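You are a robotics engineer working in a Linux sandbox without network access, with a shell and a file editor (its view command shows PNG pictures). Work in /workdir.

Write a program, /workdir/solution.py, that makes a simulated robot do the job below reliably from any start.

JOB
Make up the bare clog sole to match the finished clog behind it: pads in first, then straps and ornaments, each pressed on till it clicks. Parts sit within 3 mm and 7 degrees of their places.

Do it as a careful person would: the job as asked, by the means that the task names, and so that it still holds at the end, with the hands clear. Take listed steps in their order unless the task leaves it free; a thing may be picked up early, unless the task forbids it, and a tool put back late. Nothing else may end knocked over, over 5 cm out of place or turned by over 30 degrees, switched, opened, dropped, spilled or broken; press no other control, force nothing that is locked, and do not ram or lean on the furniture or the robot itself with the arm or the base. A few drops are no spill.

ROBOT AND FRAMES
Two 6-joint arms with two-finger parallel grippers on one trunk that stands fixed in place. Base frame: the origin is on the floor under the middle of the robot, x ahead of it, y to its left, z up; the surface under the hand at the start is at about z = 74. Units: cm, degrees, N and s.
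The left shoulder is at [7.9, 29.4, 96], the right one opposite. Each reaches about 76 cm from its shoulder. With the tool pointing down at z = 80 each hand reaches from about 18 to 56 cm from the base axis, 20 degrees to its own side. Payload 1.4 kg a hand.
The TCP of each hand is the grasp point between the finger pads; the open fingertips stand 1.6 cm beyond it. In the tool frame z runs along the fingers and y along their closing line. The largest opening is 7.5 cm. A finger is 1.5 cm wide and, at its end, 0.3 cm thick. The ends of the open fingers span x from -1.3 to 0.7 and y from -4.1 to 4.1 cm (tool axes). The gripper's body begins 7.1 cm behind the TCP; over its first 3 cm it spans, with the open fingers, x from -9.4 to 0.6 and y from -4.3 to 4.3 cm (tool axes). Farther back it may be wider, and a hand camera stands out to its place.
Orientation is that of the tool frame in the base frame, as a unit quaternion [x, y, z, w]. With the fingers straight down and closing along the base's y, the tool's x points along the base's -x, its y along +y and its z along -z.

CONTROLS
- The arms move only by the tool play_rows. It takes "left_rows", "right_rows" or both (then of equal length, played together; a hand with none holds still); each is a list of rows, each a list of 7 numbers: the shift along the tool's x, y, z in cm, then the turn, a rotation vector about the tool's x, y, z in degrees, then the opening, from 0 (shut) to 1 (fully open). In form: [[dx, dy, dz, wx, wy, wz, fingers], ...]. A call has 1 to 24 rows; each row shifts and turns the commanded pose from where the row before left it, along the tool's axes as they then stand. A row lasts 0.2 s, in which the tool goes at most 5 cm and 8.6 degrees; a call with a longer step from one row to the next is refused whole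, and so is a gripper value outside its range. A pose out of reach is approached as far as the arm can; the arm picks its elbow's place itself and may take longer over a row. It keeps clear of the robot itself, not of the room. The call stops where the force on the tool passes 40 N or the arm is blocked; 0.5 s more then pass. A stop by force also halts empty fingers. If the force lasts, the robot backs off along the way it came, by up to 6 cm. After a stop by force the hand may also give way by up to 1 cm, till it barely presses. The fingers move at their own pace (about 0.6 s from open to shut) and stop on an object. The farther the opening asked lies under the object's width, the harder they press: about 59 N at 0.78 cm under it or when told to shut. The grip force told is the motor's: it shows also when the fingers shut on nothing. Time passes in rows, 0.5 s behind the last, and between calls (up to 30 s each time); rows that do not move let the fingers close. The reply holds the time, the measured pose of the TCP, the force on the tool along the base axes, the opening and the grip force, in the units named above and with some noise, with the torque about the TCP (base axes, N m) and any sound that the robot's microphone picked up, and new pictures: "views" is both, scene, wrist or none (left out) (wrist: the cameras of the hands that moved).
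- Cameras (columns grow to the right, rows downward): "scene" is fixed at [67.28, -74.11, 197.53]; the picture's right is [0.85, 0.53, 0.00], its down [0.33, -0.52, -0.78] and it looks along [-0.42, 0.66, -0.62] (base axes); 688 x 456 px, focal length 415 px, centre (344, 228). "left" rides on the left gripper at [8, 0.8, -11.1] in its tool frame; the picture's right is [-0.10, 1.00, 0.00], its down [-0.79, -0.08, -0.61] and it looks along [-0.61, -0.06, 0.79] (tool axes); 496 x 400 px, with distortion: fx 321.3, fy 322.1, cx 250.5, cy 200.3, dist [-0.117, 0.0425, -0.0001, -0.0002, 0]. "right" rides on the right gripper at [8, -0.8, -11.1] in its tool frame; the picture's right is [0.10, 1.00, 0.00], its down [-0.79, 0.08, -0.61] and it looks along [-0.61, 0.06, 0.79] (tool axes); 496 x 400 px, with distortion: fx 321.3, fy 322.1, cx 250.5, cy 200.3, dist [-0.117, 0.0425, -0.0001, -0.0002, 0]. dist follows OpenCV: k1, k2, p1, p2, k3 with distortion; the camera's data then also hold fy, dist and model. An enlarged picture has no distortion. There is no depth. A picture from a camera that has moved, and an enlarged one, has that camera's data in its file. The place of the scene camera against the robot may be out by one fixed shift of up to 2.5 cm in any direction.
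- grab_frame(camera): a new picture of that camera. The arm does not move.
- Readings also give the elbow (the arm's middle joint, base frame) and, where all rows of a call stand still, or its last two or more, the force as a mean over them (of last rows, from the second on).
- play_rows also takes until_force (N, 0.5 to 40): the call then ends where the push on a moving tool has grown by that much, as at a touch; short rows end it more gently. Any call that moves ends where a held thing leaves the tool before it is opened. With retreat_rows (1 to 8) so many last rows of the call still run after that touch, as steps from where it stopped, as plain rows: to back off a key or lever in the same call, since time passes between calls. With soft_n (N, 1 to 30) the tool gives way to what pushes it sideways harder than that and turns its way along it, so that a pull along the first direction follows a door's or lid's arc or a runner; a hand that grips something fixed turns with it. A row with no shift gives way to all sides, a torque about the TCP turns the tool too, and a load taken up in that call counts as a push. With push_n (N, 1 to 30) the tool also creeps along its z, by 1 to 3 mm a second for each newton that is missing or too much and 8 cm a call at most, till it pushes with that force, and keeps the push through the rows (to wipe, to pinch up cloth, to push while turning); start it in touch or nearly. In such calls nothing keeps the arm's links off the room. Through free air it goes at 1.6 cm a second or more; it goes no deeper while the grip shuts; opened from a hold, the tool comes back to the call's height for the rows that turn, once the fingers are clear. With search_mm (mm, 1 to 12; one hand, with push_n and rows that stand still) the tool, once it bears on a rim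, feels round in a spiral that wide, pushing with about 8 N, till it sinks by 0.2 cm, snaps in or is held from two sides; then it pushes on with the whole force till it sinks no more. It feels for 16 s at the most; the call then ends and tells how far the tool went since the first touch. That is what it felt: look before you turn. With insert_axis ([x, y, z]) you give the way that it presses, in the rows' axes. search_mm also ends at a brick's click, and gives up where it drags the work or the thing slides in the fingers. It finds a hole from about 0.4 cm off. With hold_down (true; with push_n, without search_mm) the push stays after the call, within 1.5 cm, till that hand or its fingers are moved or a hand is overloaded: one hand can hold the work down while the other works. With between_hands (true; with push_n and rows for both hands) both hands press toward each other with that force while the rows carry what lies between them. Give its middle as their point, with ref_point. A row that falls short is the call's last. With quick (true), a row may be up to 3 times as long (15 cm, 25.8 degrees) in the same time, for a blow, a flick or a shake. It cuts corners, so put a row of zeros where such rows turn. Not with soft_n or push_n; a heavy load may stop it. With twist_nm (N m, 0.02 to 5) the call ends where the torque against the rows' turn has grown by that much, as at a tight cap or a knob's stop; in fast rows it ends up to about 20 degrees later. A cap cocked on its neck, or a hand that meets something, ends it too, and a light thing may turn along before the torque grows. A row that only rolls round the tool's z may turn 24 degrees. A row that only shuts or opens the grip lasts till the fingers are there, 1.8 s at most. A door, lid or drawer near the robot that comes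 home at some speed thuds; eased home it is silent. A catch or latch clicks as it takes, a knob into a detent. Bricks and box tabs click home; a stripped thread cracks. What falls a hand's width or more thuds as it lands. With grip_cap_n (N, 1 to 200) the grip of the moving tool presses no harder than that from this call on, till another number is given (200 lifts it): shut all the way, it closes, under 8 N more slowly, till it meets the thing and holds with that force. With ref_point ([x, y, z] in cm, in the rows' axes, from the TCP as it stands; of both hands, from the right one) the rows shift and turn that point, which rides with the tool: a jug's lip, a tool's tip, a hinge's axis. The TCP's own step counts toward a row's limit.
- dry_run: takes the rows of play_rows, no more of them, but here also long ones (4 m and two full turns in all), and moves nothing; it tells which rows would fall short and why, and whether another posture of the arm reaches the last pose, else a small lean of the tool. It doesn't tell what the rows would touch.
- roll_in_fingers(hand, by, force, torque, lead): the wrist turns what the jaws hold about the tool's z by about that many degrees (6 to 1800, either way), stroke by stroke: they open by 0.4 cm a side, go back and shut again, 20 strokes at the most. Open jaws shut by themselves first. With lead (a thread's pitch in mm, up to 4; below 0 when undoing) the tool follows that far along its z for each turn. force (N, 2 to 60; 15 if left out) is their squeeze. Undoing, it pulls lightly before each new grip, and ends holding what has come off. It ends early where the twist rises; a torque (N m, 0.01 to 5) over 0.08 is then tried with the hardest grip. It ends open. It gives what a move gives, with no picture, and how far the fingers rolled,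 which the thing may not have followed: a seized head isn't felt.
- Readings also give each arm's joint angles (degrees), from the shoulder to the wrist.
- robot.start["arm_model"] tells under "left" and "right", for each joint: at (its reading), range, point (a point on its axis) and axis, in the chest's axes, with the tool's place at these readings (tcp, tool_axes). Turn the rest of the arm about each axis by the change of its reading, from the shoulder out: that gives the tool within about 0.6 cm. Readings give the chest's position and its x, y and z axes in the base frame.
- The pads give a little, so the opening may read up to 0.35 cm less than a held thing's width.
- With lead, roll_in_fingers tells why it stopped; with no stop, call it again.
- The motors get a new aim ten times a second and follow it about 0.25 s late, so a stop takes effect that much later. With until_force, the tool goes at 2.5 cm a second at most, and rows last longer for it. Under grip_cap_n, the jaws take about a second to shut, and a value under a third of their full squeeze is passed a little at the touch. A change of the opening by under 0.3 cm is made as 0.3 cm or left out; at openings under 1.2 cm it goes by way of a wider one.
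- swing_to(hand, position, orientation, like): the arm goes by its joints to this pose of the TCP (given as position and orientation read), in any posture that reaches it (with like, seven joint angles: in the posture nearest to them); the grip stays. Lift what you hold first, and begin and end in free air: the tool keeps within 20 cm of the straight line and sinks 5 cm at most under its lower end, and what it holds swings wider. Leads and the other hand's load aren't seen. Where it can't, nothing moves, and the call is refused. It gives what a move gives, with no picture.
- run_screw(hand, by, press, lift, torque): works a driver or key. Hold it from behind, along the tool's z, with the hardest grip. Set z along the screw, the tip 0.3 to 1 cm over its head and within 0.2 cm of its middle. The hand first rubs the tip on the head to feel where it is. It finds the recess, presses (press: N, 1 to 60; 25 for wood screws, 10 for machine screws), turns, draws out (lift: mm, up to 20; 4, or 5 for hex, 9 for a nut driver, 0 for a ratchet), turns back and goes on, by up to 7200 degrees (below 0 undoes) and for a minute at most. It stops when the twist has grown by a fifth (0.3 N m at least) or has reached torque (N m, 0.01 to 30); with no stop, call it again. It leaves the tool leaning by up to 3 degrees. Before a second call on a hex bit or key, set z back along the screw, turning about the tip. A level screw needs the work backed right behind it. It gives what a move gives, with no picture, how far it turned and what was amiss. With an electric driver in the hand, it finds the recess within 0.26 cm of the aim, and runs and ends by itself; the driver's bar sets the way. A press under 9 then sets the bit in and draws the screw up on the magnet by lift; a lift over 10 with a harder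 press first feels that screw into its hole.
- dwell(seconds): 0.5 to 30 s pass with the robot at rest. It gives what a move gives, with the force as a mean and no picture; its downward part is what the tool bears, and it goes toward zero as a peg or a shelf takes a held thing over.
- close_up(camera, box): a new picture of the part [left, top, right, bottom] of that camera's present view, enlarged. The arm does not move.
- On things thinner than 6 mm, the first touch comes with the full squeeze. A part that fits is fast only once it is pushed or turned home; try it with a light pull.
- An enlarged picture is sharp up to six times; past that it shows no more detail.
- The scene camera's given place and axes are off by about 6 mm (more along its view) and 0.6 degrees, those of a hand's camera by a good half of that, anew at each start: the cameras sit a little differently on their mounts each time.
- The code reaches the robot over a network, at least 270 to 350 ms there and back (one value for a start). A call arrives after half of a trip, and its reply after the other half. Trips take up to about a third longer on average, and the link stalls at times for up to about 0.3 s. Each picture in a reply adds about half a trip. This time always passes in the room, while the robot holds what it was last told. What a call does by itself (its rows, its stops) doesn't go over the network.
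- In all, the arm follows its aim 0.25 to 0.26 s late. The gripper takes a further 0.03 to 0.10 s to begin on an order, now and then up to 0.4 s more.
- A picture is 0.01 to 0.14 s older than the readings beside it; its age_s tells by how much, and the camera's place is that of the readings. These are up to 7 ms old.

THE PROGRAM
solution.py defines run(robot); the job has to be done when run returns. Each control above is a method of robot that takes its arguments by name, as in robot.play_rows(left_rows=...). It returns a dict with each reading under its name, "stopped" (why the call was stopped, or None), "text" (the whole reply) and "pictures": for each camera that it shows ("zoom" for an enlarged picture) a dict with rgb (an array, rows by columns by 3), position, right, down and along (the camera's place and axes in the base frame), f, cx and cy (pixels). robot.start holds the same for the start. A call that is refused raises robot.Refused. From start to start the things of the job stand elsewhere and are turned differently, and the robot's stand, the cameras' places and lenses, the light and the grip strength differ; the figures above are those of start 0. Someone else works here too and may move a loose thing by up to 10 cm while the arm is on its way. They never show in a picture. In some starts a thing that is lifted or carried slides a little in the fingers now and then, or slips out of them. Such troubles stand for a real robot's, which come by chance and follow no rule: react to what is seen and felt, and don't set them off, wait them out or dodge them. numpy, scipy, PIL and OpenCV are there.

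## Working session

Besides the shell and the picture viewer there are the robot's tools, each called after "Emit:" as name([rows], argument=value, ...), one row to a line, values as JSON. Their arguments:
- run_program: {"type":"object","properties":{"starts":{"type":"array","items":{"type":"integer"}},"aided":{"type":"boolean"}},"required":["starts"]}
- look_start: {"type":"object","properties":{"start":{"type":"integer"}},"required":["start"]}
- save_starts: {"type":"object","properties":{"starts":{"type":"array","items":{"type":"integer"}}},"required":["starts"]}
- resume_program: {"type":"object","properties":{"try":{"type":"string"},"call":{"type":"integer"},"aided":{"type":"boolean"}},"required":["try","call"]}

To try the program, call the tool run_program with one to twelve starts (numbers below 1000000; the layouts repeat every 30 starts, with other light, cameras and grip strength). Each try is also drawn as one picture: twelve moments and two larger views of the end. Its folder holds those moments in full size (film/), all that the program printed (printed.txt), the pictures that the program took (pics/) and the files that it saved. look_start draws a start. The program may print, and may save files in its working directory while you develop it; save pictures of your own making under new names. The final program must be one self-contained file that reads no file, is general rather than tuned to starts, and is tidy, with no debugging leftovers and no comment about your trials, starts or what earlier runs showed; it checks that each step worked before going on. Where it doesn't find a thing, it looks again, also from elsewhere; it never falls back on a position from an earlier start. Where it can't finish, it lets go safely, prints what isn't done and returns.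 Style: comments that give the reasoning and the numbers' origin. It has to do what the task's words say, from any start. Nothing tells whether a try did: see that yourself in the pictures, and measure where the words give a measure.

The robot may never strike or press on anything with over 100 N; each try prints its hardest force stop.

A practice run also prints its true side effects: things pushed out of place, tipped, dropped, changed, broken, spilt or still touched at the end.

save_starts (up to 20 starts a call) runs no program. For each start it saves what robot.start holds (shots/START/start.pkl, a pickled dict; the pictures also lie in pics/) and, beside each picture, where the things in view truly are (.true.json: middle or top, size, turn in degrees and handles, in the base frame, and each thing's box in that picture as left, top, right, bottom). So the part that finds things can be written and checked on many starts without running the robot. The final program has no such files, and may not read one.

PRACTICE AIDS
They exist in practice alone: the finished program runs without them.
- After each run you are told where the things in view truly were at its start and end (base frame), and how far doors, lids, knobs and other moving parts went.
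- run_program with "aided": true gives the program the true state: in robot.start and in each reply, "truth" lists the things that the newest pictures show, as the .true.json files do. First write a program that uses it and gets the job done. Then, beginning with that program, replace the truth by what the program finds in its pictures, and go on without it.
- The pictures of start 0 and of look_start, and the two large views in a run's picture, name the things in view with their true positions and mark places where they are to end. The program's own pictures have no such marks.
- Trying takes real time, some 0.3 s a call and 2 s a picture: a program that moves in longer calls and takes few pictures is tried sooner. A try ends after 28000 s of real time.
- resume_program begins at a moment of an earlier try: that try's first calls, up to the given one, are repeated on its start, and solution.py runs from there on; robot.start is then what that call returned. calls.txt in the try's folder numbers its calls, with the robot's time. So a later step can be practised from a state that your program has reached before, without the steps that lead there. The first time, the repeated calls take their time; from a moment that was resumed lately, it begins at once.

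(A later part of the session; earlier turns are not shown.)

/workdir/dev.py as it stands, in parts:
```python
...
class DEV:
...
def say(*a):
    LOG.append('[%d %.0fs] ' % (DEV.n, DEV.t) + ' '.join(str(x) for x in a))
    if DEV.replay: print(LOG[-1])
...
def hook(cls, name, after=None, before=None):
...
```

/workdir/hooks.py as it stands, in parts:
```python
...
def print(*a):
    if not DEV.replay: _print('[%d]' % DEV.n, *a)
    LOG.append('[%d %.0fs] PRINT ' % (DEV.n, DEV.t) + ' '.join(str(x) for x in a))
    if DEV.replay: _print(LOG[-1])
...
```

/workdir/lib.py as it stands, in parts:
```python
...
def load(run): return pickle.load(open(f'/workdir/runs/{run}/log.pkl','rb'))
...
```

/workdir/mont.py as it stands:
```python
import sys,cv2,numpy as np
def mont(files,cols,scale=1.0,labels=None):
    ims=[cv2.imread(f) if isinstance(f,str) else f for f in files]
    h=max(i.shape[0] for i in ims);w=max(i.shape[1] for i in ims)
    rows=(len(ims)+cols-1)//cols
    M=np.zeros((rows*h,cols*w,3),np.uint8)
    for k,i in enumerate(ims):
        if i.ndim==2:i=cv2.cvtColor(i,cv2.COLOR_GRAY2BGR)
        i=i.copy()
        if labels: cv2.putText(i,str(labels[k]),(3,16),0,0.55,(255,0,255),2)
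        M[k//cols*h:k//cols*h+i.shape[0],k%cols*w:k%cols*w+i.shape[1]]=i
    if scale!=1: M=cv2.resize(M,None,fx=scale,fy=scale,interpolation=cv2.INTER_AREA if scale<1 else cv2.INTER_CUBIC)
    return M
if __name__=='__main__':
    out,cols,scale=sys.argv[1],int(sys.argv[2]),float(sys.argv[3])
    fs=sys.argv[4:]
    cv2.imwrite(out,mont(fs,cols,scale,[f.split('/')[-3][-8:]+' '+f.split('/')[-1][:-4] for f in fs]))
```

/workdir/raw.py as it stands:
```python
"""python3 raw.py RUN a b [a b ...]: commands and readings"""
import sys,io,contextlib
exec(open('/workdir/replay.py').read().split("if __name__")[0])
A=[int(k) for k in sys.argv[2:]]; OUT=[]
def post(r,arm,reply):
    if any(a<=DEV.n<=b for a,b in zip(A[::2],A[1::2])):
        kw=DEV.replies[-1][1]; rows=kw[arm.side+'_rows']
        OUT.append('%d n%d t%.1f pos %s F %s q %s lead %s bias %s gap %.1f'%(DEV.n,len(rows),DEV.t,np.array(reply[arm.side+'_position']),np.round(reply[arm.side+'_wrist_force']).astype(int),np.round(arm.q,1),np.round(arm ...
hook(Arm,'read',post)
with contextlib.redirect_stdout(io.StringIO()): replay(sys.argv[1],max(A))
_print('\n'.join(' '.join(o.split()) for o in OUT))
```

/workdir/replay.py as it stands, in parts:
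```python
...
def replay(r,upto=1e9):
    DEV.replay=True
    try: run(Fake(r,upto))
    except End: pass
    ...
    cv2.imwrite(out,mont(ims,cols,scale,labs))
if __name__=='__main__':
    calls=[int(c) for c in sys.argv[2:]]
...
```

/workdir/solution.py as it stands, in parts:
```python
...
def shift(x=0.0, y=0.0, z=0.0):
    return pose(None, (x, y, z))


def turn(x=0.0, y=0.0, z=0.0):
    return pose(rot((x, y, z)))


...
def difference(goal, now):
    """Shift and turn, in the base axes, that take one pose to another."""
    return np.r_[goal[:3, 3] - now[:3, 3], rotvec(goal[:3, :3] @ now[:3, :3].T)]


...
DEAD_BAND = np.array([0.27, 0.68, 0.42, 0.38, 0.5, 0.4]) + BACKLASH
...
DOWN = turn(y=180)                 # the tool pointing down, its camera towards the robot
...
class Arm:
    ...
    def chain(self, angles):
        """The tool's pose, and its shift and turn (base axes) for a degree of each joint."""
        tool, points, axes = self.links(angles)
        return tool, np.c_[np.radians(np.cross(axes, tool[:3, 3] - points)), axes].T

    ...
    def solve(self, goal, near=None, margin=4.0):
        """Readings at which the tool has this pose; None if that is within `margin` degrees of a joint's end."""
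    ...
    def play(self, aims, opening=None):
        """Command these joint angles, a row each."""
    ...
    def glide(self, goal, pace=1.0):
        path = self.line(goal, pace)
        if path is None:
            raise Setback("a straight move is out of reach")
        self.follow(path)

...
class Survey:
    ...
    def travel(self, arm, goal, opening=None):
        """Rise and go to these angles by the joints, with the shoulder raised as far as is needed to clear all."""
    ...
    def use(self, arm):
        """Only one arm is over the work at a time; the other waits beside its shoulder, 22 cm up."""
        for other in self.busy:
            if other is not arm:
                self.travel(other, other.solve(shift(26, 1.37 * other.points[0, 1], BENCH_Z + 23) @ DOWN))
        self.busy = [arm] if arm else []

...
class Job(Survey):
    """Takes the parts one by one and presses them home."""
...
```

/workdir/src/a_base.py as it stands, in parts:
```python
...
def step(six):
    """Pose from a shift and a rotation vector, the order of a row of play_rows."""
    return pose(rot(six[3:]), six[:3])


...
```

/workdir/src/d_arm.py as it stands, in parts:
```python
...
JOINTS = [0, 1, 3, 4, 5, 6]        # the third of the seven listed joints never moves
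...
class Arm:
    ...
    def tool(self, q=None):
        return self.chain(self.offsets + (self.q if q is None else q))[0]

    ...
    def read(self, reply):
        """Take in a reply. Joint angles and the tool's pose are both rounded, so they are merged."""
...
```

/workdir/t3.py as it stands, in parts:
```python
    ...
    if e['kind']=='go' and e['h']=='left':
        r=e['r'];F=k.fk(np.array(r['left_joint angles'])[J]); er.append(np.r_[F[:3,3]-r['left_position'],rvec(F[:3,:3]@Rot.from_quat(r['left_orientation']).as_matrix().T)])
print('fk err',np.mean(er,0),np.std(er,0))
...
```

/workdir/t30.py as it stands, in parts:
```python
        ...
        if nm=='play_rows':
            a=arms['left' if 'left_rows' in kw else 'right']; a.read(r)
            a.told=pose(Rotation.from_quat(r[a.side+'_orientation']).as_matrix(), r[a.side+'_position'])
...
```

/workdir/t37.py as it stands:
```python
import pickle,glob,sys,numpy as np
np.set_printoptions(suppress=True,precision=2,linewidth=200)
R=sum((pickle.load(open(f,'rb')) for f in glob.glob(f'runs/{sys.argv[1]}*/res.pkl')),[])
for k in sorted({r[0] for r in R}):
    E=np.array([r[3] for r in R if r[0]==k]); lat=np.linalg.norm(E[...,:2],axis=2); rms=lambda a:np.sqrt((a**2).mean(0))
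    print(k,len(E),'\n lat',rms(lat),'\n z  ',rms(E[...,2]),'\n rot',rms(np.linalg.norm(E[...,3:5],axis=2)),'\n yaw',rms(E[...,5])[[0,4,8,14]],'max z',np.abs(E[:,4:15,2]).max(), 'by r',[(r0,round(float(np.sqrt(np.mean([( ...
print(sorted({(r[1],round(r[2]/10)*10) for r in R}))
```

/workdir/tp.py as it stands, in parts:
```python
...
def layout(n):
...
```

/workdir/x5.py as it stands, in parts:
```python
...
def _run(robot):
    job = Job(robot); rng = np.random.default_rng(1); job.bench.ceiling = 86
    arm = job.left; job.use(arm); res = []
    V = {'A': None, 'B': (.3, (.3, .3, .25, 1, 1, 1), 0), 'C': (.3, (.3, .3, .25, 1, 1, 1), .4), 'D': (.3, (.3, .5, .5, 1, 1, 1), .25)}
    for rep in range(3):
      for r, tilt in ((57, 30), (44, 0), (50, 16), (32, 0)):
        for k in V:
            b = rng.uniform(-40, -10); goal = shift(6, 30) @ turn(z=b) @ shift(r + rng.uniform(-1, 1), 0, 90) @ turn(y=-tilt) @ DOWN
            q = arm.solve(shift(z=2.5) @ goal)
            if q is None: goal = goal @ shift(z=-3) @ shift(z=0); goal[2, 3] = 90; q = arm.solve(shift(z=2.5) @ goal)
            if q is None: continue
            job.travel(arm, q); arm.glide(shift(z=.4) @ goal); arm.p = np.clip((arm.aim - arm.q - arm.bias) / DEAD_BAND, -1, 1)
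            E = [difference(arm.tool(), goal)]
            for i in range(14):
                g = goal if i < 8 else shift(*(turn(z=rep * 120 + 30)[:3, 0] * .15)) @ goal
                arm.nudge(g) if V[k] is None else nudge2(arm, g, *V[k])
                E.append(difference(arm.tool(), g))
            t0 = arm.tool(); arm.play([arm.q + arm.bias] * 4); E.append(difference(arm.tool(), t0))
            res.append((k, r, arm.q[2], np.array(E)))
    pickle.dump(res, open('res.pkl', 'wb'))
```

```bash
cd /workdir; cat lib.py | head -20; cat > t38.py <<'E'
import sys,io,contextlib
exec(open('/workdir/replay.py').read().split("if __name__")[0])
exec(open('/workdir/x5.py').read().replace("pickle.dump(res, open('res.pkl', 'wb'))","pass"))
D=[]
def post(r,arm,reply):
    if DEV.n>0 and arm.side=='left' and DEV.replies[-1][0]=='play_rows' and 'left_rows' in DEV.replies[-1][1]:
        rows=DEV.replies[-1][1]['left_rows']
        D.append((DEV.n,len(rows),DEV.t,np.array(rows[-1][:6]),arm.aim.copy(),arm.q.copy(),np.array(reply['left_joint angles'])[JOINTS],arm.tool()[:3,3],np.array(reply['left_wrist_force'])))
hook(Arm,'read',post)
out={}
for run_ in ('022_start1','022_start3'):
    DEV.replies=[]; D=[]
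    with contextlib.redirect_stdout(io.StringIO()): replay(run_)
    out[run_]=D
pickle.dump(out,open('/workdir/j.pkl','wb'))
E
python3 t38.py; python3 - <<'E'
import pickle,numpy as np
np.set_printoptions(suppress=True,precision=2,linewidth=220)
D=pickle.load(open('/workdir/j.pkl','rb'))['022_start1']
print(len(D))
for a,b in zip(D[50:72],D[51:73]):
    print(b[0],b[1],'row',b[3][:3],'dAim',(b[4]-a[4])[1:4],'dq',(b[5]-a[5])[1:4],'lead',(b[4]-b[5])[1:4],'dz %.2f'%(b[7]-a[7])[2],'F',b[8])
E
```

```text
import glob as _g
for _f in sorted(_g.glob('/workdir/src/*.py')): exec(compile(open(_f).read(),_f,'exec'),globals())
import pickle,json,time,sys
from mont import mont
np.set_printoptions(suppress=True,linewidth=200,precision=3)
def load(run): return pickle.load(open(f'/workdir/runs/{run}/log.pkl','rb'))
def camT(p): return pose(nearest_rotation(np.array([p['right'],p['down'],p['along']]).T),p['position'])
def bgr(i): return np.ascontiguousarray(np.clip(i[...,::-1],0,255).astype(np.uint8))
def overlay(view,model,M,hidden=None,im=None,reach=2):
    im=bgr(view.rgb) if im is None else im; c=Cues(view,view.blank() if hidden is None else hidden,reach); model.look_for(c,M)
    if c.rows:
        R=np.concatenate(c.rows); u=view.project(apply(M,R[:,:3])); miss=abs(((u-R[:,3:5])*R[:,5:7]).sum(1))
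        for q,m in zip(u,miss): cv2.circle(im,(int(q[0]*16),int(q[1]*16)),14,(0,255,0) if m<1.3 else (255,0,255),-1,cv2.LINE_AA,4)
    return im
612
53 7 row [0. 0. 0.] dAim [ 2.   -8.77  7.61] dq [ 1.6  -9.3   7.84] lead [ 0.13  0.38 -0.21] dz 2.73 F [-9.1  3.  -1.9]
54 3 row [ 0.38 -0.1   0.64] dAim [-2.75  8.16 -6.81] dq [-0.98  7.26 -5.9 ] lead [-1.64  1.28 -1.11] dz -2.41 F [ 7.2 -2.   0.6]
55 1 row [0.27 0.04 0.41] dAim [ 0.41  0.23 -0.24] dq [-0.45  1.72 -1.09] lead [-0.77 -0.22 -0.27] dz -0.41 F [ 5.6 -1.5  1.4]
56 1 row [-0.15  0.35 -0.06] dAim [-0.09 -0.02 -0.22] dq [ 0.01 -0.08  0.  ] lead [-0.87 -0.16 -0.49] dz 0.04 F [ 3.7 -1.3 -0.6]
57 1 row [-0.13  0.26 -0.05] dAim [-0.08 -0.01 -0.2 ] dq [-0.04  0.07 -0.3 ] lead [-0.9  -0.24 -0.39] dz 0.04 F [ 7.6 -1.8  1. ]
58 1 row [-0.05  0.13 -0.05] dAim [-0.08  0.01 -0.04] dq [ 0.03 -0.09  0.  ] lead [-1.01 -0.14 -0.43] dz 0.02 F [-0.5  0.2 -1.7]
59 1 row [-0.03  0.1  -0.05] dAim [-0.08  0.03 -0.  ] dq [ 0.   -0.14  0.  ] lead [-1.09  0.02 -0.43] dz 0.08 F [ 2.3 -0.6  0.1]
60 1 row [0.16 0.01 0.05] dAim [-0.05  0.28  0.04] dq [ 0.    0.01 -0.05] lead [-1.14  0.29 -0.34] dz 0.00 F [-0.5  0.6 -1.6]
61 1 row [0.13 0.03 0.02] dAim [-0.05  0.21  0.07] dq [-0.    0.01  0.  ] lead [-1.19  0.49 -0.27] dz -0.00 F [ 0.7  0.1 -0.2]
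62 1 row [0.1  0.03 0.  ] dAim [-0.05  0.16  0.07] dq [-0.11  0.2  -0.08] lead [-1.13  0.45 -0.12] dz -0.00 F [ 5.8 -2.2  0.6]
63 1 row [0.03 0.11 0.23] dAim [ 0.39 -0.27 -0.08] dq [ 0.    0.3  -0.11] lead [-0.74 -0.11 -0.09] dz -0.16 F [ 5.4 -1.8  0.5]
64 1 row [-0.27  0.06 -0.12] dAim [-0.03 -0.34 -0.11] dq [ 0.05 -0.69  0.31] lead [-0.83  0.24 -0.52] dz 0.31 F [-2.   0.2 -1.4]
65 1 row [0.2  0.01 0.3 ] dAim [ 0.37  0.02 -0.07] dq [ 0.    0.18 -0.38] lead [-0.45  0.08 -0.2 ] dz -0.05 F [ 1.  -0.7  0.5]
66 1 row [0.27 0.   0.15] dAim [0.23 0.01 0.32] dq [ 0.    0.44 -0.19] lead [-0.22 -0.35  0.3 ] dz -0.23 F [-1.8  0.3 -0.6]
67 1 row [-0.32 -0.27 -0.33] dAim [-0.28 -0.31  0.08] dq [ 0.08 -1.54  1.15] lead [-0.59  0.88 -0.77] dz 0.66 F [-4.8  1.5 -2. ]
68 1 row [ 0.26 -0.22  0.17] dAim [0.11 0.27 0.07] dq [-0.07  0.3  -0.19] lead [-0.41  0.86 -0.51] dz -0.08 F [ 2.7 -0.9  0.8]
69 4 row [0. 0. 0.] dAim [-0.06 -0.68  0.31] dq [ 0.   -0.06  0.13] lead [-0.47  0.23 -0.33] dz 0.01 F [ 2.  -0.8  0.2]
70 8 row [0. 0. 0.] dAim [-4.18 -1.86 19.64] dq [-3.83 -1.17 19.22] lead [-0.81 -0.46  0.09] dz 2.25 F [ 3.  -1.8 -1.4]
71 3 row [0.19 0.09 0.75] dAim [-1.02  7.51 -6.48] dq [-1.08  6.73 -5.85] lead [-0.75  0.33 -0.54] dz -2.08 F [ 4.3 -2.2  0.6]
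72 1 row [ 0.02 -0.02  0.15] dAim [ 0.3  -0.21  0.07] dq [-0.04  0.6  -0.62] lead [-0.41 -0.48  0.14] dz -0.23 F [ 3.5 -2.6  1.3]
73 1 row [ 0.04 -0.03  0.15] dAim [ 0.29 -0.2   0.11] dq [ 0.   -0.36  0.23] lead [-0.12 -0.32  0.02] dz 0.16 F [ 4.4 -3.7  1.6]
74 1 row [ 0.07 -0.15  0.14] dAim [ 0.32 -0.27  0.23] dq [ 0.   -0.01  0.04] lead [ 0.2  -0.58  0.21] dz 0.00 F [ 2.9 -2.2  0.1]
```

```bash
cd /workdir; for f in x1 x2 x3; do echo "--- $f"; cut -c1-220 $f.py | head -40; done; ls runs | head -30 | tr '\n' ' '
```

```text
--- x1
def _run(robot):
    job = Job(robot); arm = job.left; job.bench.ceiling = 80
    job.use(arm)
    for place, tilt in (((50, 12, 90), 12), ((40, 18, 90), 0)):
        q = arm.solve(shift(*place) @ turn(z=-20) @ turn(y=-tilt) @ DOWN)
        def home():
            job.travel(arm, q, 2); arm.play([arm.aim] * 2)
        def rows(tag, rws, n, **kw):
            for i in range(n):
                r = robot.play_rows(left_rows=[list(w) + [2 / 7.5] for w in rws], **kw); DEV.replies[-1][2]['tag'] = tag
        def sync():
            r = DEV.replies[-1][2]; arm.read(r)
            r = robot.swing_to(hand='left', position=r['left_position'], orientation=r['left_orientation']); DEV.replies[-1][2]['tag'] = 'sync'; arm.read(r); arm.aim = arm.q
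        home()
        rows('tiny', [(0, 0, .001, 0, 0, 0)], 10)
        rows('z.02', [(0, 0, .02, 0, 0, 0)], 12)
        rows('z.1', [(0, 0, .1, 0, 0, 0)], 12)
        sync(); home()
        rows('z.05x4', [(0, 0, .05, 0, 0, 0)] * 4, 10)
        rows('until', [(0, 0, .1, 0, 0, 0)], 10, until_force=30)
        sync(); home()
        rows('soft', [(0, 0, .1, 0, 0, 0)], 10, soft_n=30)
        rows('z.3+0', [(0, 0, .3, 0, 0, 0), (0,) * 6, (0,) * 6], 8)
        sync(); home()
        r = DEV.replies[-1][2]; p = np.array(r['left_position']); o = r['left_orientation']
        for i in range(16):
            robot.swing_to(hand='left', position=[float(k) for k in p - (0, 0, .1 * i)], orientation=o); DEV.replies[-1][2]['tag'] = 'swing'
        sync()
--- x2
def _run(robot):
    job = Job(robot); arm = job.left; job.bench.ceiling = 80
    job.use(arm); rng = np.random.default_rng(0)
    for place, tilt in (((51, 12, 88), 14), ((44, 16, 88), 4)):
        G = shift(*place) @ turn(z=-20) @ turn(y=-tilt) @ DOWN
        job.travel(arm, arm.solve(shift(z=4) @ G), 2); arm.glide(G); arm.glide(shift(z=3) @ G)
        for rep in range(4):
          for variant in ('cart', 'soft', 'soft.4', 'wrist.4'):
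            goal = shift(*rng.normal(0, .3, 3)) @ G
            arm.glide(shift(z=3) @ goal); arm.glide(shift(z=.3) @ goal)
            out = []
            for i in range(12):
                tool, J = arm.chain(arm.q + arm.offsets); e = difference(goal, tool)
                out.append(e[[0, 1, 2, 5]] * (10, 10, 10, 1))
                s = e * .7; s[:3] = s[:3] * min(1, .15 / np.linalg.norm(s[:3]))
                if variant == 'cart': dq = np.linalg.solve(J, s * (1, 1, 1, 0, 0, 1))
                else:
                    C = 1 / STIFFNESS if variant != 'wrist.4' else np.array([1e-4, 1, 1e-4, 1, 1, 1.])
                    A = J[[0, 1, 2, 5]]; dq = C * (A.T @ np.linalg.solve(A * C @ A.T, s[[0, 1, 2, 5]]))
                    if variant.endswith('.4'):
                        lead = arm.aim - arm.q - arm.bias
                        room = np.maximum(DEAD_BAND - np.sign(dq) * lead, 0)
                        need = np.clip(np.abs(dq) * np.linalg.norm(J * np.array([1, 1, 1, 0, 0, .1])[:, None], axis=0) / .06, 0, 1)
                        dq = dq + .4 * np.sign(dq) * room * need
                arm.play([arm.aim + dq])
            out = np.array(out)
            say(variant, 'xy', ' '.join('%.1f' % np.hypot(*o[:2]) for o in out), '| z', ' '.join('%.1f' % o[2] for o in out), '| yaw %.1f %.1f' % (out[0, 3], out[-1, 3]))
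--- x3
def _run(robot):
    job = Job(robot); job.calibrate(); job.read_pattern(); job.find_parts(job.bench.straps); out = []
    for arm in job.arms:
      for s in job.bench.straps:
        c = apply(s.pose, s.solid.points.mean(0))
        for yaw, tilt, roll in ((0, 0, 0), (0, 35, 0), (75, 10, -20), (-75, 10, 20), (85, 0, 5), (-85, 0, -5), (40, 30, -25), (-40, 30, 25)):
            shot = job.look(arm, c, 24, yaw, tilt, roll)
            if shot is None or np.linalg.norm(shot.camera[:3, 3] - c) > 36: continue
            z = arm.zoom(shot, c, 12); out.append((DEV.n, s.colour, z.camera, s.pose, z.hidden(job.bench.known(s))))
    pickle.dump([(n, a, b, c, np.packbits(h)) for n, a, b, c, h in out], open('views.pkl', 'wb'))
002_start1 004_start5 005_start5 006_start5 007_start2 007_start4 008_start11 008_start12 008_start17 009_start16 010_start4 011_start11 011_start4 012_start2 012_start5 013_start2 013_start5 014_start3 015_start3 016_start3 017_start16 017_start9 018_start1 019_start1 020_start0 020_start2 020_start3 021_start19 021_start21 021_start24 
```

```bash
cd /workdir; python3 - <<'E'
import pickle,numpy as np,glob
np.set_printoptions(suppress=True,precision=2,linewidth=220)
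for run in ('014_start3','015_start3'):
    R=pickle.load(open(f'runs/{run}/replies.pkl','rb'))
    last=None
    if not any('tag' in r[2] for r in R): continue
    print(run)
    seq=[]
    for nm,kw,r in R:
        if 'left_position' not in r: continue
        t=r.get('tag')
        if t!=last and seq:
            print(last,'z',np.round(np.diff([s[2] for s in seq])*10,1)); seq=seq[-1:]
        seq.append(r['left_position']); last=t
E
python3 - <<'E'
import pickle,numpy as np
np.set_printoptions(suppress=True,precision=2,linewidth=220)
J=pickle.load(open('/workdir/j.pkl','rb')); X=[]
for D in J.values():
    for a,b in zip(D,D[1:]):
        if b[1]==1 and a[1]==1 and b[5][2]<62:
            X.append((np.linalg.norm(b[3][:3]),np.linalg.norm(b[3][3:]),(b[4]-a[4])[1],(b[5]-a[5])[1],(b[4]-a[5])[1],(b[4]-b[5])[1],(b[7]-a[7])[2]))
X=np.array(X)
for lo,hi in((0,.05),(.05,.1),(.1,.16),(.16,.25),(.25,.35),(.35,.5),(.5,2)):
    m=(X[:,0]>=lo)&(X[:,0]<hi); print(lo,hi,m.sum(),'rms dq2 %.2f'%np.sqrt((X[m,3]**2).mean()),'rms daim2 %.2f'%np.sqrt((X[m,2]**2).mean()),'rms dz %.2f'%np.sqrt((X[m,6]**2).mean()),'p(|dz|>.3) %.2f'%(abs(X[m,6])>.3).mean())
import matplotlib
E
```

```text
015_start3
None z [   0.1 -103.3   -0.5]
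tiny z [ 0.  -0.1  0.   0.  -0.1  0.   0.  -0.1  0.   0. ]
z.02 z [-0.1  0.   0.  -0.1  0.   0.   0.4  0.2 -0.2  0.  -0.1  0. ]
z.1 z [-0.1 -0.2 -0.1 -2.2  0.  -0.8 -1.1 -1.4  0.  -0.4  0.  -1.5]
sync z [0.3]
None z [4.7 0.2]
z.05x4 z [ 1.1 -0.1  0.1 -0.1 -2.8  0.2 -1.9  0.  -0.6 -0.5]
until z [ 0.3 -2.7 -0.1 -0.1  0.2 -0.1 -0.5 -0.1 -1.9  0.1]
sync z [0.2]
None z [9.4 1. ]
soft z [ 0.1  0.   0.1  0.   0.   0.  -0.1 -0.4  0.  -0.8]
z.3+0 z [-0.3 -0.8 -1.8 -0.2 -2.8 -1.7 -1.8 -5.1]
sync z [0.3]
None z [11.7  0.1]
swing z [-0.2  0.1 -0.3 -1.  -0.7 -1.6 -0.1  0.  -1.2 -1.6 -0.7 -1.1 -0.8 -0.6 -0.4 -0.6]
sync z [0.2]
None z [16.8  0. ]
tiny z [0.  0.  0.  0.  0.1 0.  0.  0.  0.  0. ]
z.02 z [-0.1  0.1  0.   0.  -0.2 -0.3 -0.2  0.1  0.   0.1 -0.1  0. ]
z.1 z [ 0.  -1.2  0.  -0.9 -1.1 -1.3 -0.2 -0.9 -0.2 -1.  -0.3 -0.1]
sync z [0.2]
None z [7.9 0. ]
z.05x4 z [-1.7 -0.3 -0.4 -1.9 -2.2 -1.7 -2.2 -4.3 -1.2 -1.1]
until z [-0.2 -2.1 -0.4 -1.1 -0.7 -0.9 -1.6  0.  -1.3 -0.6]
sync z [0.2]
None z [22.8  0.2]
soft z [ 0.   0.1  0.   0.1 -0.1 -0.3  0.1 -0.4 -1.  -0.7]
z.3+0 z [-1.5 -2.4 -3.1 -1.2 -1.5 -2.6 -1.6 -3.8]
sync z [0.2]
None z [18.9  0.1]
swing z [-0.3  0.  -0.1 -0.2  0.  -1.3 -0.9 -0.8 -0.8 -0.2 -1.3 -0.3 -1.4 -0.2 -1.1 -0.2]
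0 0.05 65 rms dq2 0.07 rms daim2 0.04 rms dz 0.05 p(|dz|>.3) 0.00
0.05 0.1 96 rms dq2 0.16 rms daim2 0.13 rms dz 0.13 p(|dz|>.3) 0.04
0.1 0.16 169 rms dq2 0.13 rms daim2 0.16 rms dz 0.16 p(|dz|>.3) 0.09
0.16 0.25 166 rms dq2 0.13 rms daim2 0.18 rms dz 0.17 p(|dz|>.3) 0.08
0.25 0.35 59 rms dq2 0.08 rms daim2 0.23 rms dz 0.15 p(|dz|>.3) 0.08
0.35 0.5 37 rms dq2 0.13 rms daim2 0.33 rms dz 0.23 p(|dz|>.3) 0.14
0.5 2 32 rms dq2 0.09 rms daim2 0.57 rms dz 0.21 p(|dz|>.3) 0.12Traceback (most recent call last):
  File "<stdin>", line 11, in <module>
ModuleNotFoundError: No module named 'matplotlib'
```

```bash
cd /workdir; cat > x6.py <<'E'
def nudge2(arm, goal, sr, sig, kick, mode):
    tool, rates = arm.chain(arm.q + arm.offsets)
    miss = difference(goal, tool)
    for part, most in ((miss[:2], 0.15), (miss[2:3], 0.15), (miss[3:], 1.0)):
        size = np.linalg.norm(part) + 1e-9
        part *= min(0.7 * size, most) / size
    w = 1 / np.array([.03, .03, .03, sr, sr, .15]); J = rates * w[:, None]
    dq = np.linalg.solve(J.T @ J + np.diag(1 / np.array(sig) ** 2), J.T @ (w * miss))
    if kick:
        s = np.sign(dq) * (np.abs(dq) * np.linalg.norm(rates[:3], axis=0) > 0.035)
        dq = dq + kick * np.abs(s) * (s - arm.p) * DEAD_BAND
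    q0 = arm.q
    if mode == 'swing':
        arm.aim = arm.aim + dq; T = arm.chain(arm.aim)[0]
        arm.read(arm.robot.swing_to(hand=arm.side, position=[float(k) for k in T[:3, 3]], orientation=[float(k) for k in Rotation.from_matrix(T[:3, :3]).as_quat()]))
    else: arm.play([arm.aim + dq * (i + 1) / mode for i in range(mode)])
    arm.p = np.clip(arm.p + (dq - (arm.q - q0)) / DEAD_BAND, -1, 1)
    arm.p = np.where(np.abs(arm.q - q0) > 0.06, np.sign(arm.q - q0), arm.p)
def _run(robot):
    job = Job(robot); rng = np.random.default_rng(1); job.bench.ceiling = 86
    arm = job.left; job.use(arm); res = []
    V = {'C1': (.3, (.3, .3, .25, 1, 1, 1), .3, 1), 'C6': (.3, (.3, .3, .25, 1, 1, 1), .3, 6), 'S': (.3, (.3, .3, .25, 1, 1, 1), .4, 'swing')}
    for rep in range(5):
      for r, tilt in ((57, 30), (50, 16)):
        for k in V:
            b = rng.uniform(-40, -10); goal = shift(6, 30) @ turn(z=b) @ shift(r + rng.uniform(-1, 1), 0, 90) @ turn(y=-tilt) @ DOWN
            q = arm.solve(shift(z=2.5) @ goal)
            if q is None: continue
            job.travel(arm, q); arm.glide(shift(z=.4) @ goal); arm.p = np.clip((arm.aim - arm.q - arm.bias) / DEAD_BAND, -1, 1)
            E = [difference(arm.tool(), goal)]; t0 = DEV.t
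            for i in range(14):
                g = goal if i < 8 else shift(*(turn(z=rep * 120 + 30)[:3, 0] * .15)) @ goal
                nudge2(arm, g, *V[k])
                E.append(difference(arm.tool(), g))
            say(k, 'time', DEV.t - t0)
            t0 = arm.tool(); arm.play([arm.q + arm.bias] * 4); E.append(difference(arm.tool(), t0))
            res.append((k, r, arm.q[2], np.array(E)))
    pickle.dump(res, open('res.pkl', 'wb'))
E
cat src/*.py dev.py x6.py > solution.py; python3 -m py_compile solution.py
```

```text
(no output)
```

Emit:
run_program(starts=[1,3])

```text
start 1: the program ran to its end; ended at 661 s after 443 calls; force stops 0; side effects: none; picture: runs/023_start1/film.png
truly, at the start (base frame, cm): bare clog sole middle [47.3, 17.7, 75.7], turned 84.0 degrees; round clog pad middle [37.1, 7.6, 74.4], turned -87.0 degrees; long clog pad middle [30.4, 4.1, 74.4], turned -77.0 degrees; yellow clog strap middle [58.3, 35.0, 76.2], turned -113.0 degrees; brass ornament middle [30.7, 18.0, 74.4], turned -82.0 degrees; red clog strap middle [49.7, 43.5, 76.8], turned -51.0 degrees; flower ornament middle [41.3, 1.1, 74.4], turned 4.0 degrees; blue clog strap middle [37.7, 37.7, 77.4], turned -121.0 degrees; brass ornament middle [36.1, 0.5, 74.4], turned -118.0 degrees; finished clog middle [67.8, 15.5, 82.8], turned -90.0 degrees; red tape gun middle [45.7, 59.2, 76.9], turned 5.0 degrees; pattern riser middle [67.8, 15.5, 76.0], turned -90.0 degrees
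truly, at the end (base frame, cm): bare clog sole middle [47.3, 17.7, 75.7], turned 84.0 degrees; round clog pad middle [37.1, 7.6, 74.4], turned -87.0 degrees; long clog pad middle [30.4, 4.1, 74.4], turned -77.0 degrees; yellow clog strap middle [58.3, 35.0, 76.2], turned -113.0 degrees; brass ornament middle [30.7, 18.0, 74.4], turned -82.0 degrees; red clog strap middle [49.7, 43.5, 76.8], turned -51.0 degrees; flower ornament middle [41.3, 1.1, 74.4], turned 4.0 degrees; blue clog strap middle [37.7, 37.7, 77.4], turned -121.0 degrees; brass ornament middle [36.1, 0.5, 74.4], turned -118.0 degrees; finished clog middle [67.8, 15.5, 82.8], turned -90.0 degrees; pattern riser middle [67.8, 15.5, 76.0], turned -90.0 degrees; keyhole shield middle [43.8, -43.0, 74.4], turned -90.0 degrees; latch follower middle [44.3, -49.2, 75.1], turned -90.0 degrees; knob rose middle [44.3, -37.0, 74.4], turned -90.0 degrees; latch bolt middle [50.4, -44.3, 74.9], turned -90.0 degrees; dead bolt middle [56.3, -45.8, 75.2], turned -90.0 degrees
cpu 2

start 3: the program ran to its end; ended at 644 s after 443 calls; force stops 0; side effects: none; picture: runs/023_start3/film.png
truly, at the start (base frame, cm): bare clog sole middle [49.9, 17.8, 75.7], turned -83.0 degrees; round clog pad middle [56.8, -7.8, 74.4], turned -98.0 degrees; long clog pad middle [45.8, 0.1, 74.4], turned -92.0 degrees; yellow clog strap middle [54.4, 34.9, 76.2], turned -85.0 degrees; brass ornament middle [34.2, 9.1, 74.4], turned -104.0 degrees; red clog strap middle [52.9, 44.4, 76.8], turned -85.0 degrees; flower ornament middle [35.0, -0.1, 74.4], turned -67.0 degrees; blue clog strap middle [35.2, 25.7, 77.4], turned -87.0 degrees; brass ornament middle [47.9, -8.9, 74.4], turned -80.0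 degrees; red tape gun middle [50.7, 59.2, 76.9], turned 5.0 degrees; knob rose middle [49.3, -37.0, 74.4], turned -90.0 degrees; small brown carton right bottom flap middle [39.1, 79.5, 74.4], turned to -0.0 degrees (shut 90.0, open 0.0); small brown carton back bottom flap middle [38.7, 83.0, 75.1], turned to 0.0 degrees (shut 90.0, open 0.0)
truly, at the end (base frame, cm): bare clog sole middle [49.9, 17.8, 75.7], turned -83.0 degrees; round clog pad middle [56.8, -7.8, 74.4], turned -98.0 degrees; long clog pad middle [45.8, 0.1, 74.4], turned -92.0 degrees; yellow clog strap middle [54.4, 34.9, 76.2], turned -85.0 degrees; red clog strap middle [52.9, 44.4, 76.8], turned -85.0 degrees; flower ornament middle [35.0, -0.1, 74.4], turned -67.0 degrees; blue clog strap middle [35.2, 25.7, 77.4], turned -87.0 degrees; brass ornament middle [47.9, -8.9, 74.4], turned -80.0 degrees; finished clog middle [72.8, 15.5, 82.8], turned -90.0 degrees; pattern riser middle [72.8, 15.5, 76.0], turned -90.0 degrees; keyhole shield middle [48.8, -43.0, 74.4], turned -90.0 degrees; latch follower middle [49.3, -49.2, 75.1], turned -90.0 degrees; knob rose middle [49.3, -37.0, 74.4], turned -90.0 degrees; latch bolt middle [55.4, -44.2, 74.9], turned -90.0 degrees; dead bolt middle [61.3, -45.7, 75.2], turned -90.0 degrees; red tape gun middle [50.7, 59.2, 76.9], turned 5.0 degrees
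truly, parts that move: small brown carton right bottom flap turns from 90 (shut) to 0 (open) degrees: -0 at the start, -0 to -0 on the way, -0 at the end; small brown carton back bottom flap turns from 90 (shut) to 0 (open) degrees: 0 at the start, 0 to 0 on the way, 0 at the end
cpu 2
```

```bash
cd /workdir; python3 t37.py 023 2>/dev/null; grep time runs/023_start1/log.txt | head -4; python3 - <<'E'
import pickle,numpy as np
np.set_printoptions(suppress=True,precision=2,linewidth=220)
R=pickle.load(open('runs/023_start1/res.pkl','rb'))
for k,r,q2,E in R:
    if k in 'S': print(k,r,round(q2),'z',E[:,2],'\n      lat',np.linalg.norm(E[:,:2],axis=1))
E
```

```text
C1 18 
 lat [0.18 0.11 0.13 0.11 0.08 0.07 0.06 0.05 0.06 0.12 0.12 0.09 0.1  0.08 0.08 0.04] 
 z   [0.45 0.41 0.34 0.33 0.3  0.28 0.25 0.2  0.19 0.13 0.24 0.18 0.17 0.2  0.16 0.14] 
 rot [0.47 0.4  0.35 0.36 0.28 0.28 0.24 0.23 0.3  0.3  0.33 0.29 0.46 0.44 0.4  0.11] 
 yaw [0.13 0.18 0.1  0.13] max z 0.9175500513869537 by r [(57, 0.28), (50, 0.16), (44, nan), (32, nan)]
C6 18 
 lat [0.17 0.17 0.14 0.12 0.13 0.1  0.08 0.09 0.1  0.13 0.13 0.11 0.12 0.12 0.13 0.02] 
 z   [0.57 0.37 0.36 0.31 0.28 0.19 0.15 0.26 0.27 0.24 0.25 0.24 0.27 0.26 0.28 0.14] 
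 rot [0.4  0.42 0.34 0.27 0.34 0.3  0.29 0.41 0.42 0.46 0.45 0.43 0.52 0.48 0.52 0.07] 
 yaw [0.14 0.17 0.1  0.13] max z 0.8091699009794553 by r [(57, 0.28), (50, 0.26), (44, nan), (32, nan)]
S 16 
 lat [0.16 0.15 0.12 0.1  0.08 0.09 0.08 0.09 0.09 0.13 0.11 0.1  0.1  0.1  0.11 0.08] 
 z   [0.44 0.3  0.23 0.14 0.13 0.11 0.11 0.14 0.15 0.16 0.17 0.18 0.19 0.18 0.16 0.15] 
 rot [0.46 0.41 0.32 0.31 0.32 0.34 0.26 0.29 0.33 0.41 0.51 0.51 0.47 0.45 0.5  0.18] 
 yaw [0.16 0.18 0.1  0.11] max z 0.565986408215224 by r [(57, 0.22), (50, 0.17), (44, nan), (32, nan)]
[(50, 40), (50, 50), (50, 60), (57, 40), (57, 50)]
[17 24s] S time 15.2
[34 45s] C1 time 15.299999999999997
[51 79s] C6 time 29.299999999999997
[68 99s] S time 15.199999999999989
S 57 45 z [-0.31 -0.2   0.1   0.04  0.03  0.05  0.05  0.06 -0.09  0.03 -0.02  0.32  0.23  0.19 -0.07  0.1 ] 
      lat [0.1  0.07 0.05 0.06 0.06 0.05 0.04 0.1  0.06 0.11 0.03 0.1  0.12 0.09 0.08 0.02]
S 50 48 z [-0.03  0.1   0.12  0.12  0.13  0.16  0.16  0.14  0.14 -0.05 -0.05 -0.11 -0.11 -0.13 -0.08  0.22] 
      lat [0.24 0.14 0.12 0.11 0.09 0.07 0.07 0.06 0.05 0.09 0.07 0.13 0.11 0.17 0.18 0.05]
S 57 46 z [ 0.65 -0.02 -0.01  0.07  0.19 -0.02 -0.13 -0.07  0.23  0.15 -0.11  0.05 -0.02 -0.    0.02 -0.01] 
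      lat [0.1  0.16 0.19 0.14 0.09 0.21 0.1  0.16 0.11 0.15 0.11 0.08 0.09 0.08 0.05 0.01]
S 50 42 z [ 0.38  0.03 -0.06  0.12  0.    0.01  0.02  0.02 -0.28 -0.11  0.28 -0.21 -0.22 -0.2  -0.15 -0.03] 
      lat [0.05 0.12 0.13 0.21 0.08 0.08 0.04 0.04 0.17 0.14 0.09 0.06 0.04 0.02 0.23 0.02]
S 50 43 z [ 0.43  0.2  -0.01  0.05  0.05  0.05  0.04  0.04  0.03 -0.18 -0.13 -0.13 -0.13 -0.13  0.03 -0.04] 
      lat [0.16 0.15 0.11 0.08 0.01 0.   0.02 0.02 0.03 0.17 0.16 0.14 0.14 0.12 0.12 0.03]
S 50 46 z [ 0.18 -0.27 -0.03 -0.02 -0.02  0.01  0.04 -0.02 -0.12 -0.1  -0.03 -0.03 -0.02  0.04  0.03 -0.29] 
      lat [0.13 0.15 0.02 0.02 0.02 0.02 0.19 0.14 0.15 0.13 0.02 0.02 0.02 0.04 0.04 0.18]
S 57 38 z [ 0.45 -0.03 -0.19 -0.15 -0.11 -0.15  0.23  0.29  0.04 -0.18 -0.15 -0.18 -0.29  0.03  0.02 -0.  ] 
      lat [0.03 0.09 0.07 0.04 0.1  0.17 0.02 0.07 0.03 0.09 0.04 0.1  0.08 0.11 0.08 0.04]
S 50 51 z [ 0.55  0.51  0.4   0.25  0.17  0.14  0.13  0.12  0.11 -0.29 -0.24 -0.17 -0.1   0.03  0.03 -0.32] 
      lat [0.27 0.14 0.06 0.08 0.09 0.07 0.06 0.07 0.03 0.03 0.09 0.06 0.05 0.08 0.08 0.04]
```

```bash
cd /workdir; cat tp.py; python3 - <<'E'
import json,glob,numpy as np,pickle
for s in range(30):
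    seen={}
    for f in glob.glob(f'shots/{s}/pics/*.true.json'):
        d=json.load(open(f)); d=d if isinstance(d,list) else d.get('things',d)
        for t in d:
            if any(k in t['name'] for k in('pad','strap','ornament')): seen[(t['name'],tuple(np.round(t['centre'][:2])))]=t
    out=[]
    for t in seen.values():
        c=np.array(t['centre'][:2]); r=min(np.linalg.norm(c-(6,30)),np.linalg.norm(c-(6,-30)))
        if r>57: out.append('%s (%.1f,%.1f) r%.1f yaw%.0f tilt%s'%(t['name'].replace(' clog',''),*c,r,t['yaw'],t.get('tilt')))
    if out: print(s,'; '.join(out))
E
```

```text
"""offline planner test on the 30 true layouts"""
from lib import *
class Rb: pass
def layout(n):
    s=pickle.load(open(f'shots/{n}/start.pkl','rb')); r=Rb(); r.start=s
    arms=[Arm(r,'left'),Arm(r,'right')]; b=Bench(); T={}
    for f in sorted(_g.glob(f'shots/{n}/pics/*.true.json')):
        d=json.load(open(f)); d=d if isinstance(d,list) else d.get('things',d.get('truth'))
        for t in d: T[(t['name'],tuple(t['centre']))]=t
    T=list(T.values()); get=lambda nm:[t for t in T if t['name']==nm]
    t=(get('bare clog sole')+[dict(centre=[45,15],yaw=-90)])[0]; b.sole.put(shift(*t['centre'][:2],77.4)@turn(z=t['yaw']))
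    t=(get('finished clog')+get('pattern riser')+[dict(centre=[57.8+5*np.ceil((t['centre'][0]+18.5-57.8)/5)+5*(n in(9,11,29,22,15,18,24,13,19,25)),.5+5*round((t['centre'][1]-.5)/5)],yaw=-90)])[0]; c=shift(*t['centre'][:2],81.4)@turn(z=t['yaw']); half=np.array(RISER)/2
    b.pattern=[Block(c,(-half[0],-half[1],-7.4),(half[0],half[1],0)),Block(c,(-0.5,-4.5,0),(10.2,4.5,6.4))]; b.ceiling=83.6
    brass=get('brass ornament')
    for p in b.parts:
        L=[brass.pop()] if p.name.startswith('brass') and brass else get(p.name.replace(' pad',' clog pad').replace(' strap',' clog strap')) if not p.name.startswith('brass') else []
        if not L: continue
        t=L[0]
        p.pose=shift(*t['centre'][:2],74)@turn(z=t['yaw'])
        if t['tilt']>45: p.pose=p.pose@shift(x=-(p.height+.55)/2)@LYING
    br=b.ornaments[:2]
    for i,st in enumerate(b.straps):
        o=b.ornaments[2] if i==1 else br.pop(); o.strap,o.seat=st,st.seat@shift(z=st.height)
    cells=np.moveaxis(np.indices(b.mat.shape),0,-1)+WORK_AREA[0]+.5
    b.mat=(cells[...,0]>b.sole.pose[0,3]-22)&(cells[...,0]<76)&(cells[...,1]>b.sole.pose[1,3]-30)&(cells[...,1]<b.sole.pose[1,3]+32)
    b.mat_outline=cv2.convexHull(cells[b.mat].astype(np.float32))
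    return arms,b
import glob as _g
if __name__=='__main__':
  for n in map(int,sys.argv[1:] or range(30)):
    arms,b=layout(n); P=Planner(arms,b); out=[]; t0=time.time()
    for p in b.parts:
        if p.pose is None: out.append('?'); continue
        s=p.name[:2]+':'
        for _ in range(4):
            try: m=P.next_move(p)
            except Setback as e: s+='FAIL'; break
            to=b.sole.pose@m.to if m.home else m.to; q=m.arm.solve(to@m.grasp.tool)
            s+='%s%.0f'%(m.arm.side[0].upper(),180-lean(p.pose@m.grasp.tool))+('(%.0f)'%q[2] if m.home else '>')
            if m.home: break
            p.pose=m.to if not 3<lean(m.to)<20 else m.to@inv(P.NEARLY_UP)
        p.seated=True; b.sole.put(b.sole.pose); out.append(s)
    print(n,'sole',b.sole.pose[:2,3].round(),round(heading(b.sole.pose)),' '.join(out),'%.0fs'%(time.time()-t0))
0 round pad (58.7,-0.8) r60.2 yaw-137 tilt0
4 round pad (57.9,-6.0) r57.2 yaw-111 tilt0
8 round pad (61.2,0.3) r62.7 yaw-111 tilt0
13 round pad (65.2,-9.7) r62.6 yaw-74 tilt0; red strap (72.0,26.2) r66.1 yaw-79 tilt0
15 round pad (60.7,-5.8) r59.8 yaw-90 tilt0
18 round pad (62.7,-18.8) r57.8 yaw-89 tilt0; red strap (64.6,27.2) r58.7 yaw-116 tilt0
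19 long pad (65.2,3.1) r65.0 yaw-80 tilt0
21 round pad (64.6,-2.9) r64.6 yaw-121 tilt0; yellow strap (68.0,36.1) r62.3 yaw-79 tilt0; red strap (63.1,43.9) r58.8 yaw-87 tilt0
22 round pad (59.7,0.7) r61.2 yaw-49 tilt0
24 round pad (62.8,-17.1) r58.2 yaw-114 tilt0; yellow strap (70.4,24.9) r64.6 yaw-63 tilt0
25 round pad (65.7,4.4) r65.0 yaw-115 tilt0
28 red strap (63.4,40.1) r58.3 yaw-55 tilt0
29 round pad (57.0,-0.4) r59.0 yaw107 tilt0
```

```bash
cd /workdir; cat > t39.py <<'E'
from tp import *
arms,b=layout(19); a=arms[0]; print(a.range.T, a.points)
for tilt in (0,16,30,36,41,44,47,55,60):
    out=[]
    for q3 in (45,35,26,18.5,10):
        lo,hi=40,80
        for _ in range(14):
            r=(lo+hi)/2; T=shift(6,30)@turn(z=-25)@shift(r,0,74.2)@turn(y=-tilt)@DOWN@shift(z=-1.6)
            a.allows=lambda q,m:q[2]>q3; q=a.solve(T,np.array([25*a.axes[0,2]*-1,60,50,10,90,0.]))
            if q is None: hi=r
            else: lo=r; qq=q
        out.append(round(lo,1))
    print(tilt,out,qq)
E
python3 t39.py; grep -h -E "GONE|confirm|MOVE" runs/021_start19/log.txt | head -30; python3 raw.py 021_start25 1 1 >/dev/null; grep -n -E "MOVE|PRINT|felt|confirm round" runs/021_start25/log.txt | head -20
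```

```text
[[-148.  -88.    2.  -88.    2. -118.]
 [ 173.  118.  175.   88.  178.  118.]] [[  6.022  29.998  91.91 ]
 [  7.692  31.087  96.   ]
 [  9.633  32.356 122.3  ]
 [ 30.538  46.028 125.79 ]
 [ 33.879  48.216 118.41 ]
 [ 30.568  46.108 114.86 ]]
0 [47.2, 48.2, 48.8, 49.1, 49.1] [24.984 85.605 14.045 80.346 90.001  0.004]
16 [54.4, 55.4, 56.0, 56.3, 56.3] [24.983 85.391 13.984 64.62  90.001  0.004]
30 [60.7, 61.7, 62.3, 62.5, 62.6] [24.983 86.743 14.529 48.724 90.002  0.004]
36 [63.2, 64.2, 64.8, 65.1, 65.1] [24.983 88.126 14.142 41.727 90.002  0.004]
41 [65.2, 66.2, 66.8, 67.1, 67.1] [24.983 89.032 14.767 35.197 90.002  0.004]
44 [66.4, 67.4, 68.0, 68.2, 68.3] [24.983 89.839 14.788 31.369 90.002  0.004]
47 [67.5, 68.5, 69.1, 69.3, 69.4] [24.983 90.752 14.728 27.516 90.002  0.003]
55 [70.1, 71.1, 71.7, 71.9, 72.0] [24.983 93.445 14.656 16.895 90.003  0.003]
60 [71.5, 72.5, 73.1, 73.3, 73.4] [24.983 95.247 14.796  9.954 90.003  0.003]
[53 87s]   confirm yellow strap [63.16 24.92 73.97] lean 0 vs truth [ 1.54 -1.23 -0.03] yaw 84.4/-94.0 tilt 0
[54 87s]   confirm blue strap [44.23 20.19 73.91] lean 0 vs truth [ 1.4  -0.84 -0.16] yaw 53.7/-125.0 tilt 0
[55 87s]   confirm long pad [ 51.72 -10.85  74.02] REJECTED
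[56 87s]   confirm round pad [ 51.91 -10.36  73.94] lean 0 vs truth [ 0.73 -1.34 -0.23] yaw 62.2/-116.0 tilt 0
[57 87s]   confirm brass ornament [42.89  2.3  74.  ] lean 0 vs truth [ 0.93 -0.99 -0.09] yaw -0.2/-84.0 tilt 0
[58 87s]   confirm brass ornament [ 45.65 -13.18  73.99] lean 0 vs truth [ 0.61 -1.18 -0.02] yaw -3.0/-122.0 tilt 0
[59 87s]   confirm flower ornament [42.15 -8.43 74.01] lean 0 vs truth [ 0.69 -0.98  0.04] yaw 11.0/-78.0 tilt 0
[64 97s]   confirm long pad [66.14  1.66 73.99] lean 1 vs truth [ 1.2  -1.58 -0.19] yaw 96.6/-80.0 tilt 0
[67 100s]   confirm red strap [62.63 37.93 73.97] lean 1 vs truth [ 1.76 -1.24 -0.19] yaw 97.5/-81.0 tilt 0
11:[60 91s]   confirm round pad [65.8   6.8  73.98] lean 0 vs truth [ 0.31  2.43 -0.15] yaw 68.6/-115.0 tilt 0
15:[67 99s] MOVE long pad [53.08 -2.23] lean 1 left tilt 23 width 6.2 home
19:[80 115s]   felt z 74.18 seen 74.07
43:[145 185s] MOVE round pad [66.01  6.83] lean 0 left tilt 36 width 4.9450184327652735 to [44. 24.] lean 0
44:[149 196s]   confirm round pad [66.09  6.8  73.92] lean 0 vs truth [0.34 2.45 0.01] yaw 68.6/-115.0 tilt 0
45:[152 199s]   confirm round pad [66.16  6.81 74.1 ] lean 1 vs truth [0.46 2.42 0.11] yaw 66.4/-115.0 tilt 0
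47:[167 216s]   felt z 74.03 seen 74.11
49:[176 228s] PRINT The round pad: the fingers didn't shut on it as they should.
50:[180 232s]   confirm round pad [68.13  5.41 73.99] lean 1 vs truth [ 0.57  2.4  -0.07] yaw 85.9/-94.0 tilt 0
51:[180 232s] PRINT The round pad: no arm reaches it.
52:[180 232s] PRINT The round pad: no arm reaches it.
53:[180 232s] PRINT The round pad: no arm reaches it.
54:[180 232s] PRINT The round pad: no arm reaches it.
55:[180 232s] PRINT The round pad: no arm reaches it.
56:[180 232s] PRINT The round pad: no arm reaches it.
57:[180 232s] PRINT The round pad: no arm reaches it.
58:[180 232s] PRINT The round pad: no arm reaches it.
59:[180 232s] PRINT The round pad: no arm reaches it.
60:[180 232s] PRINT The round pad: no arm reaches it.
61:[180 232s] PRINT The round pad: no arm reaches it.
```

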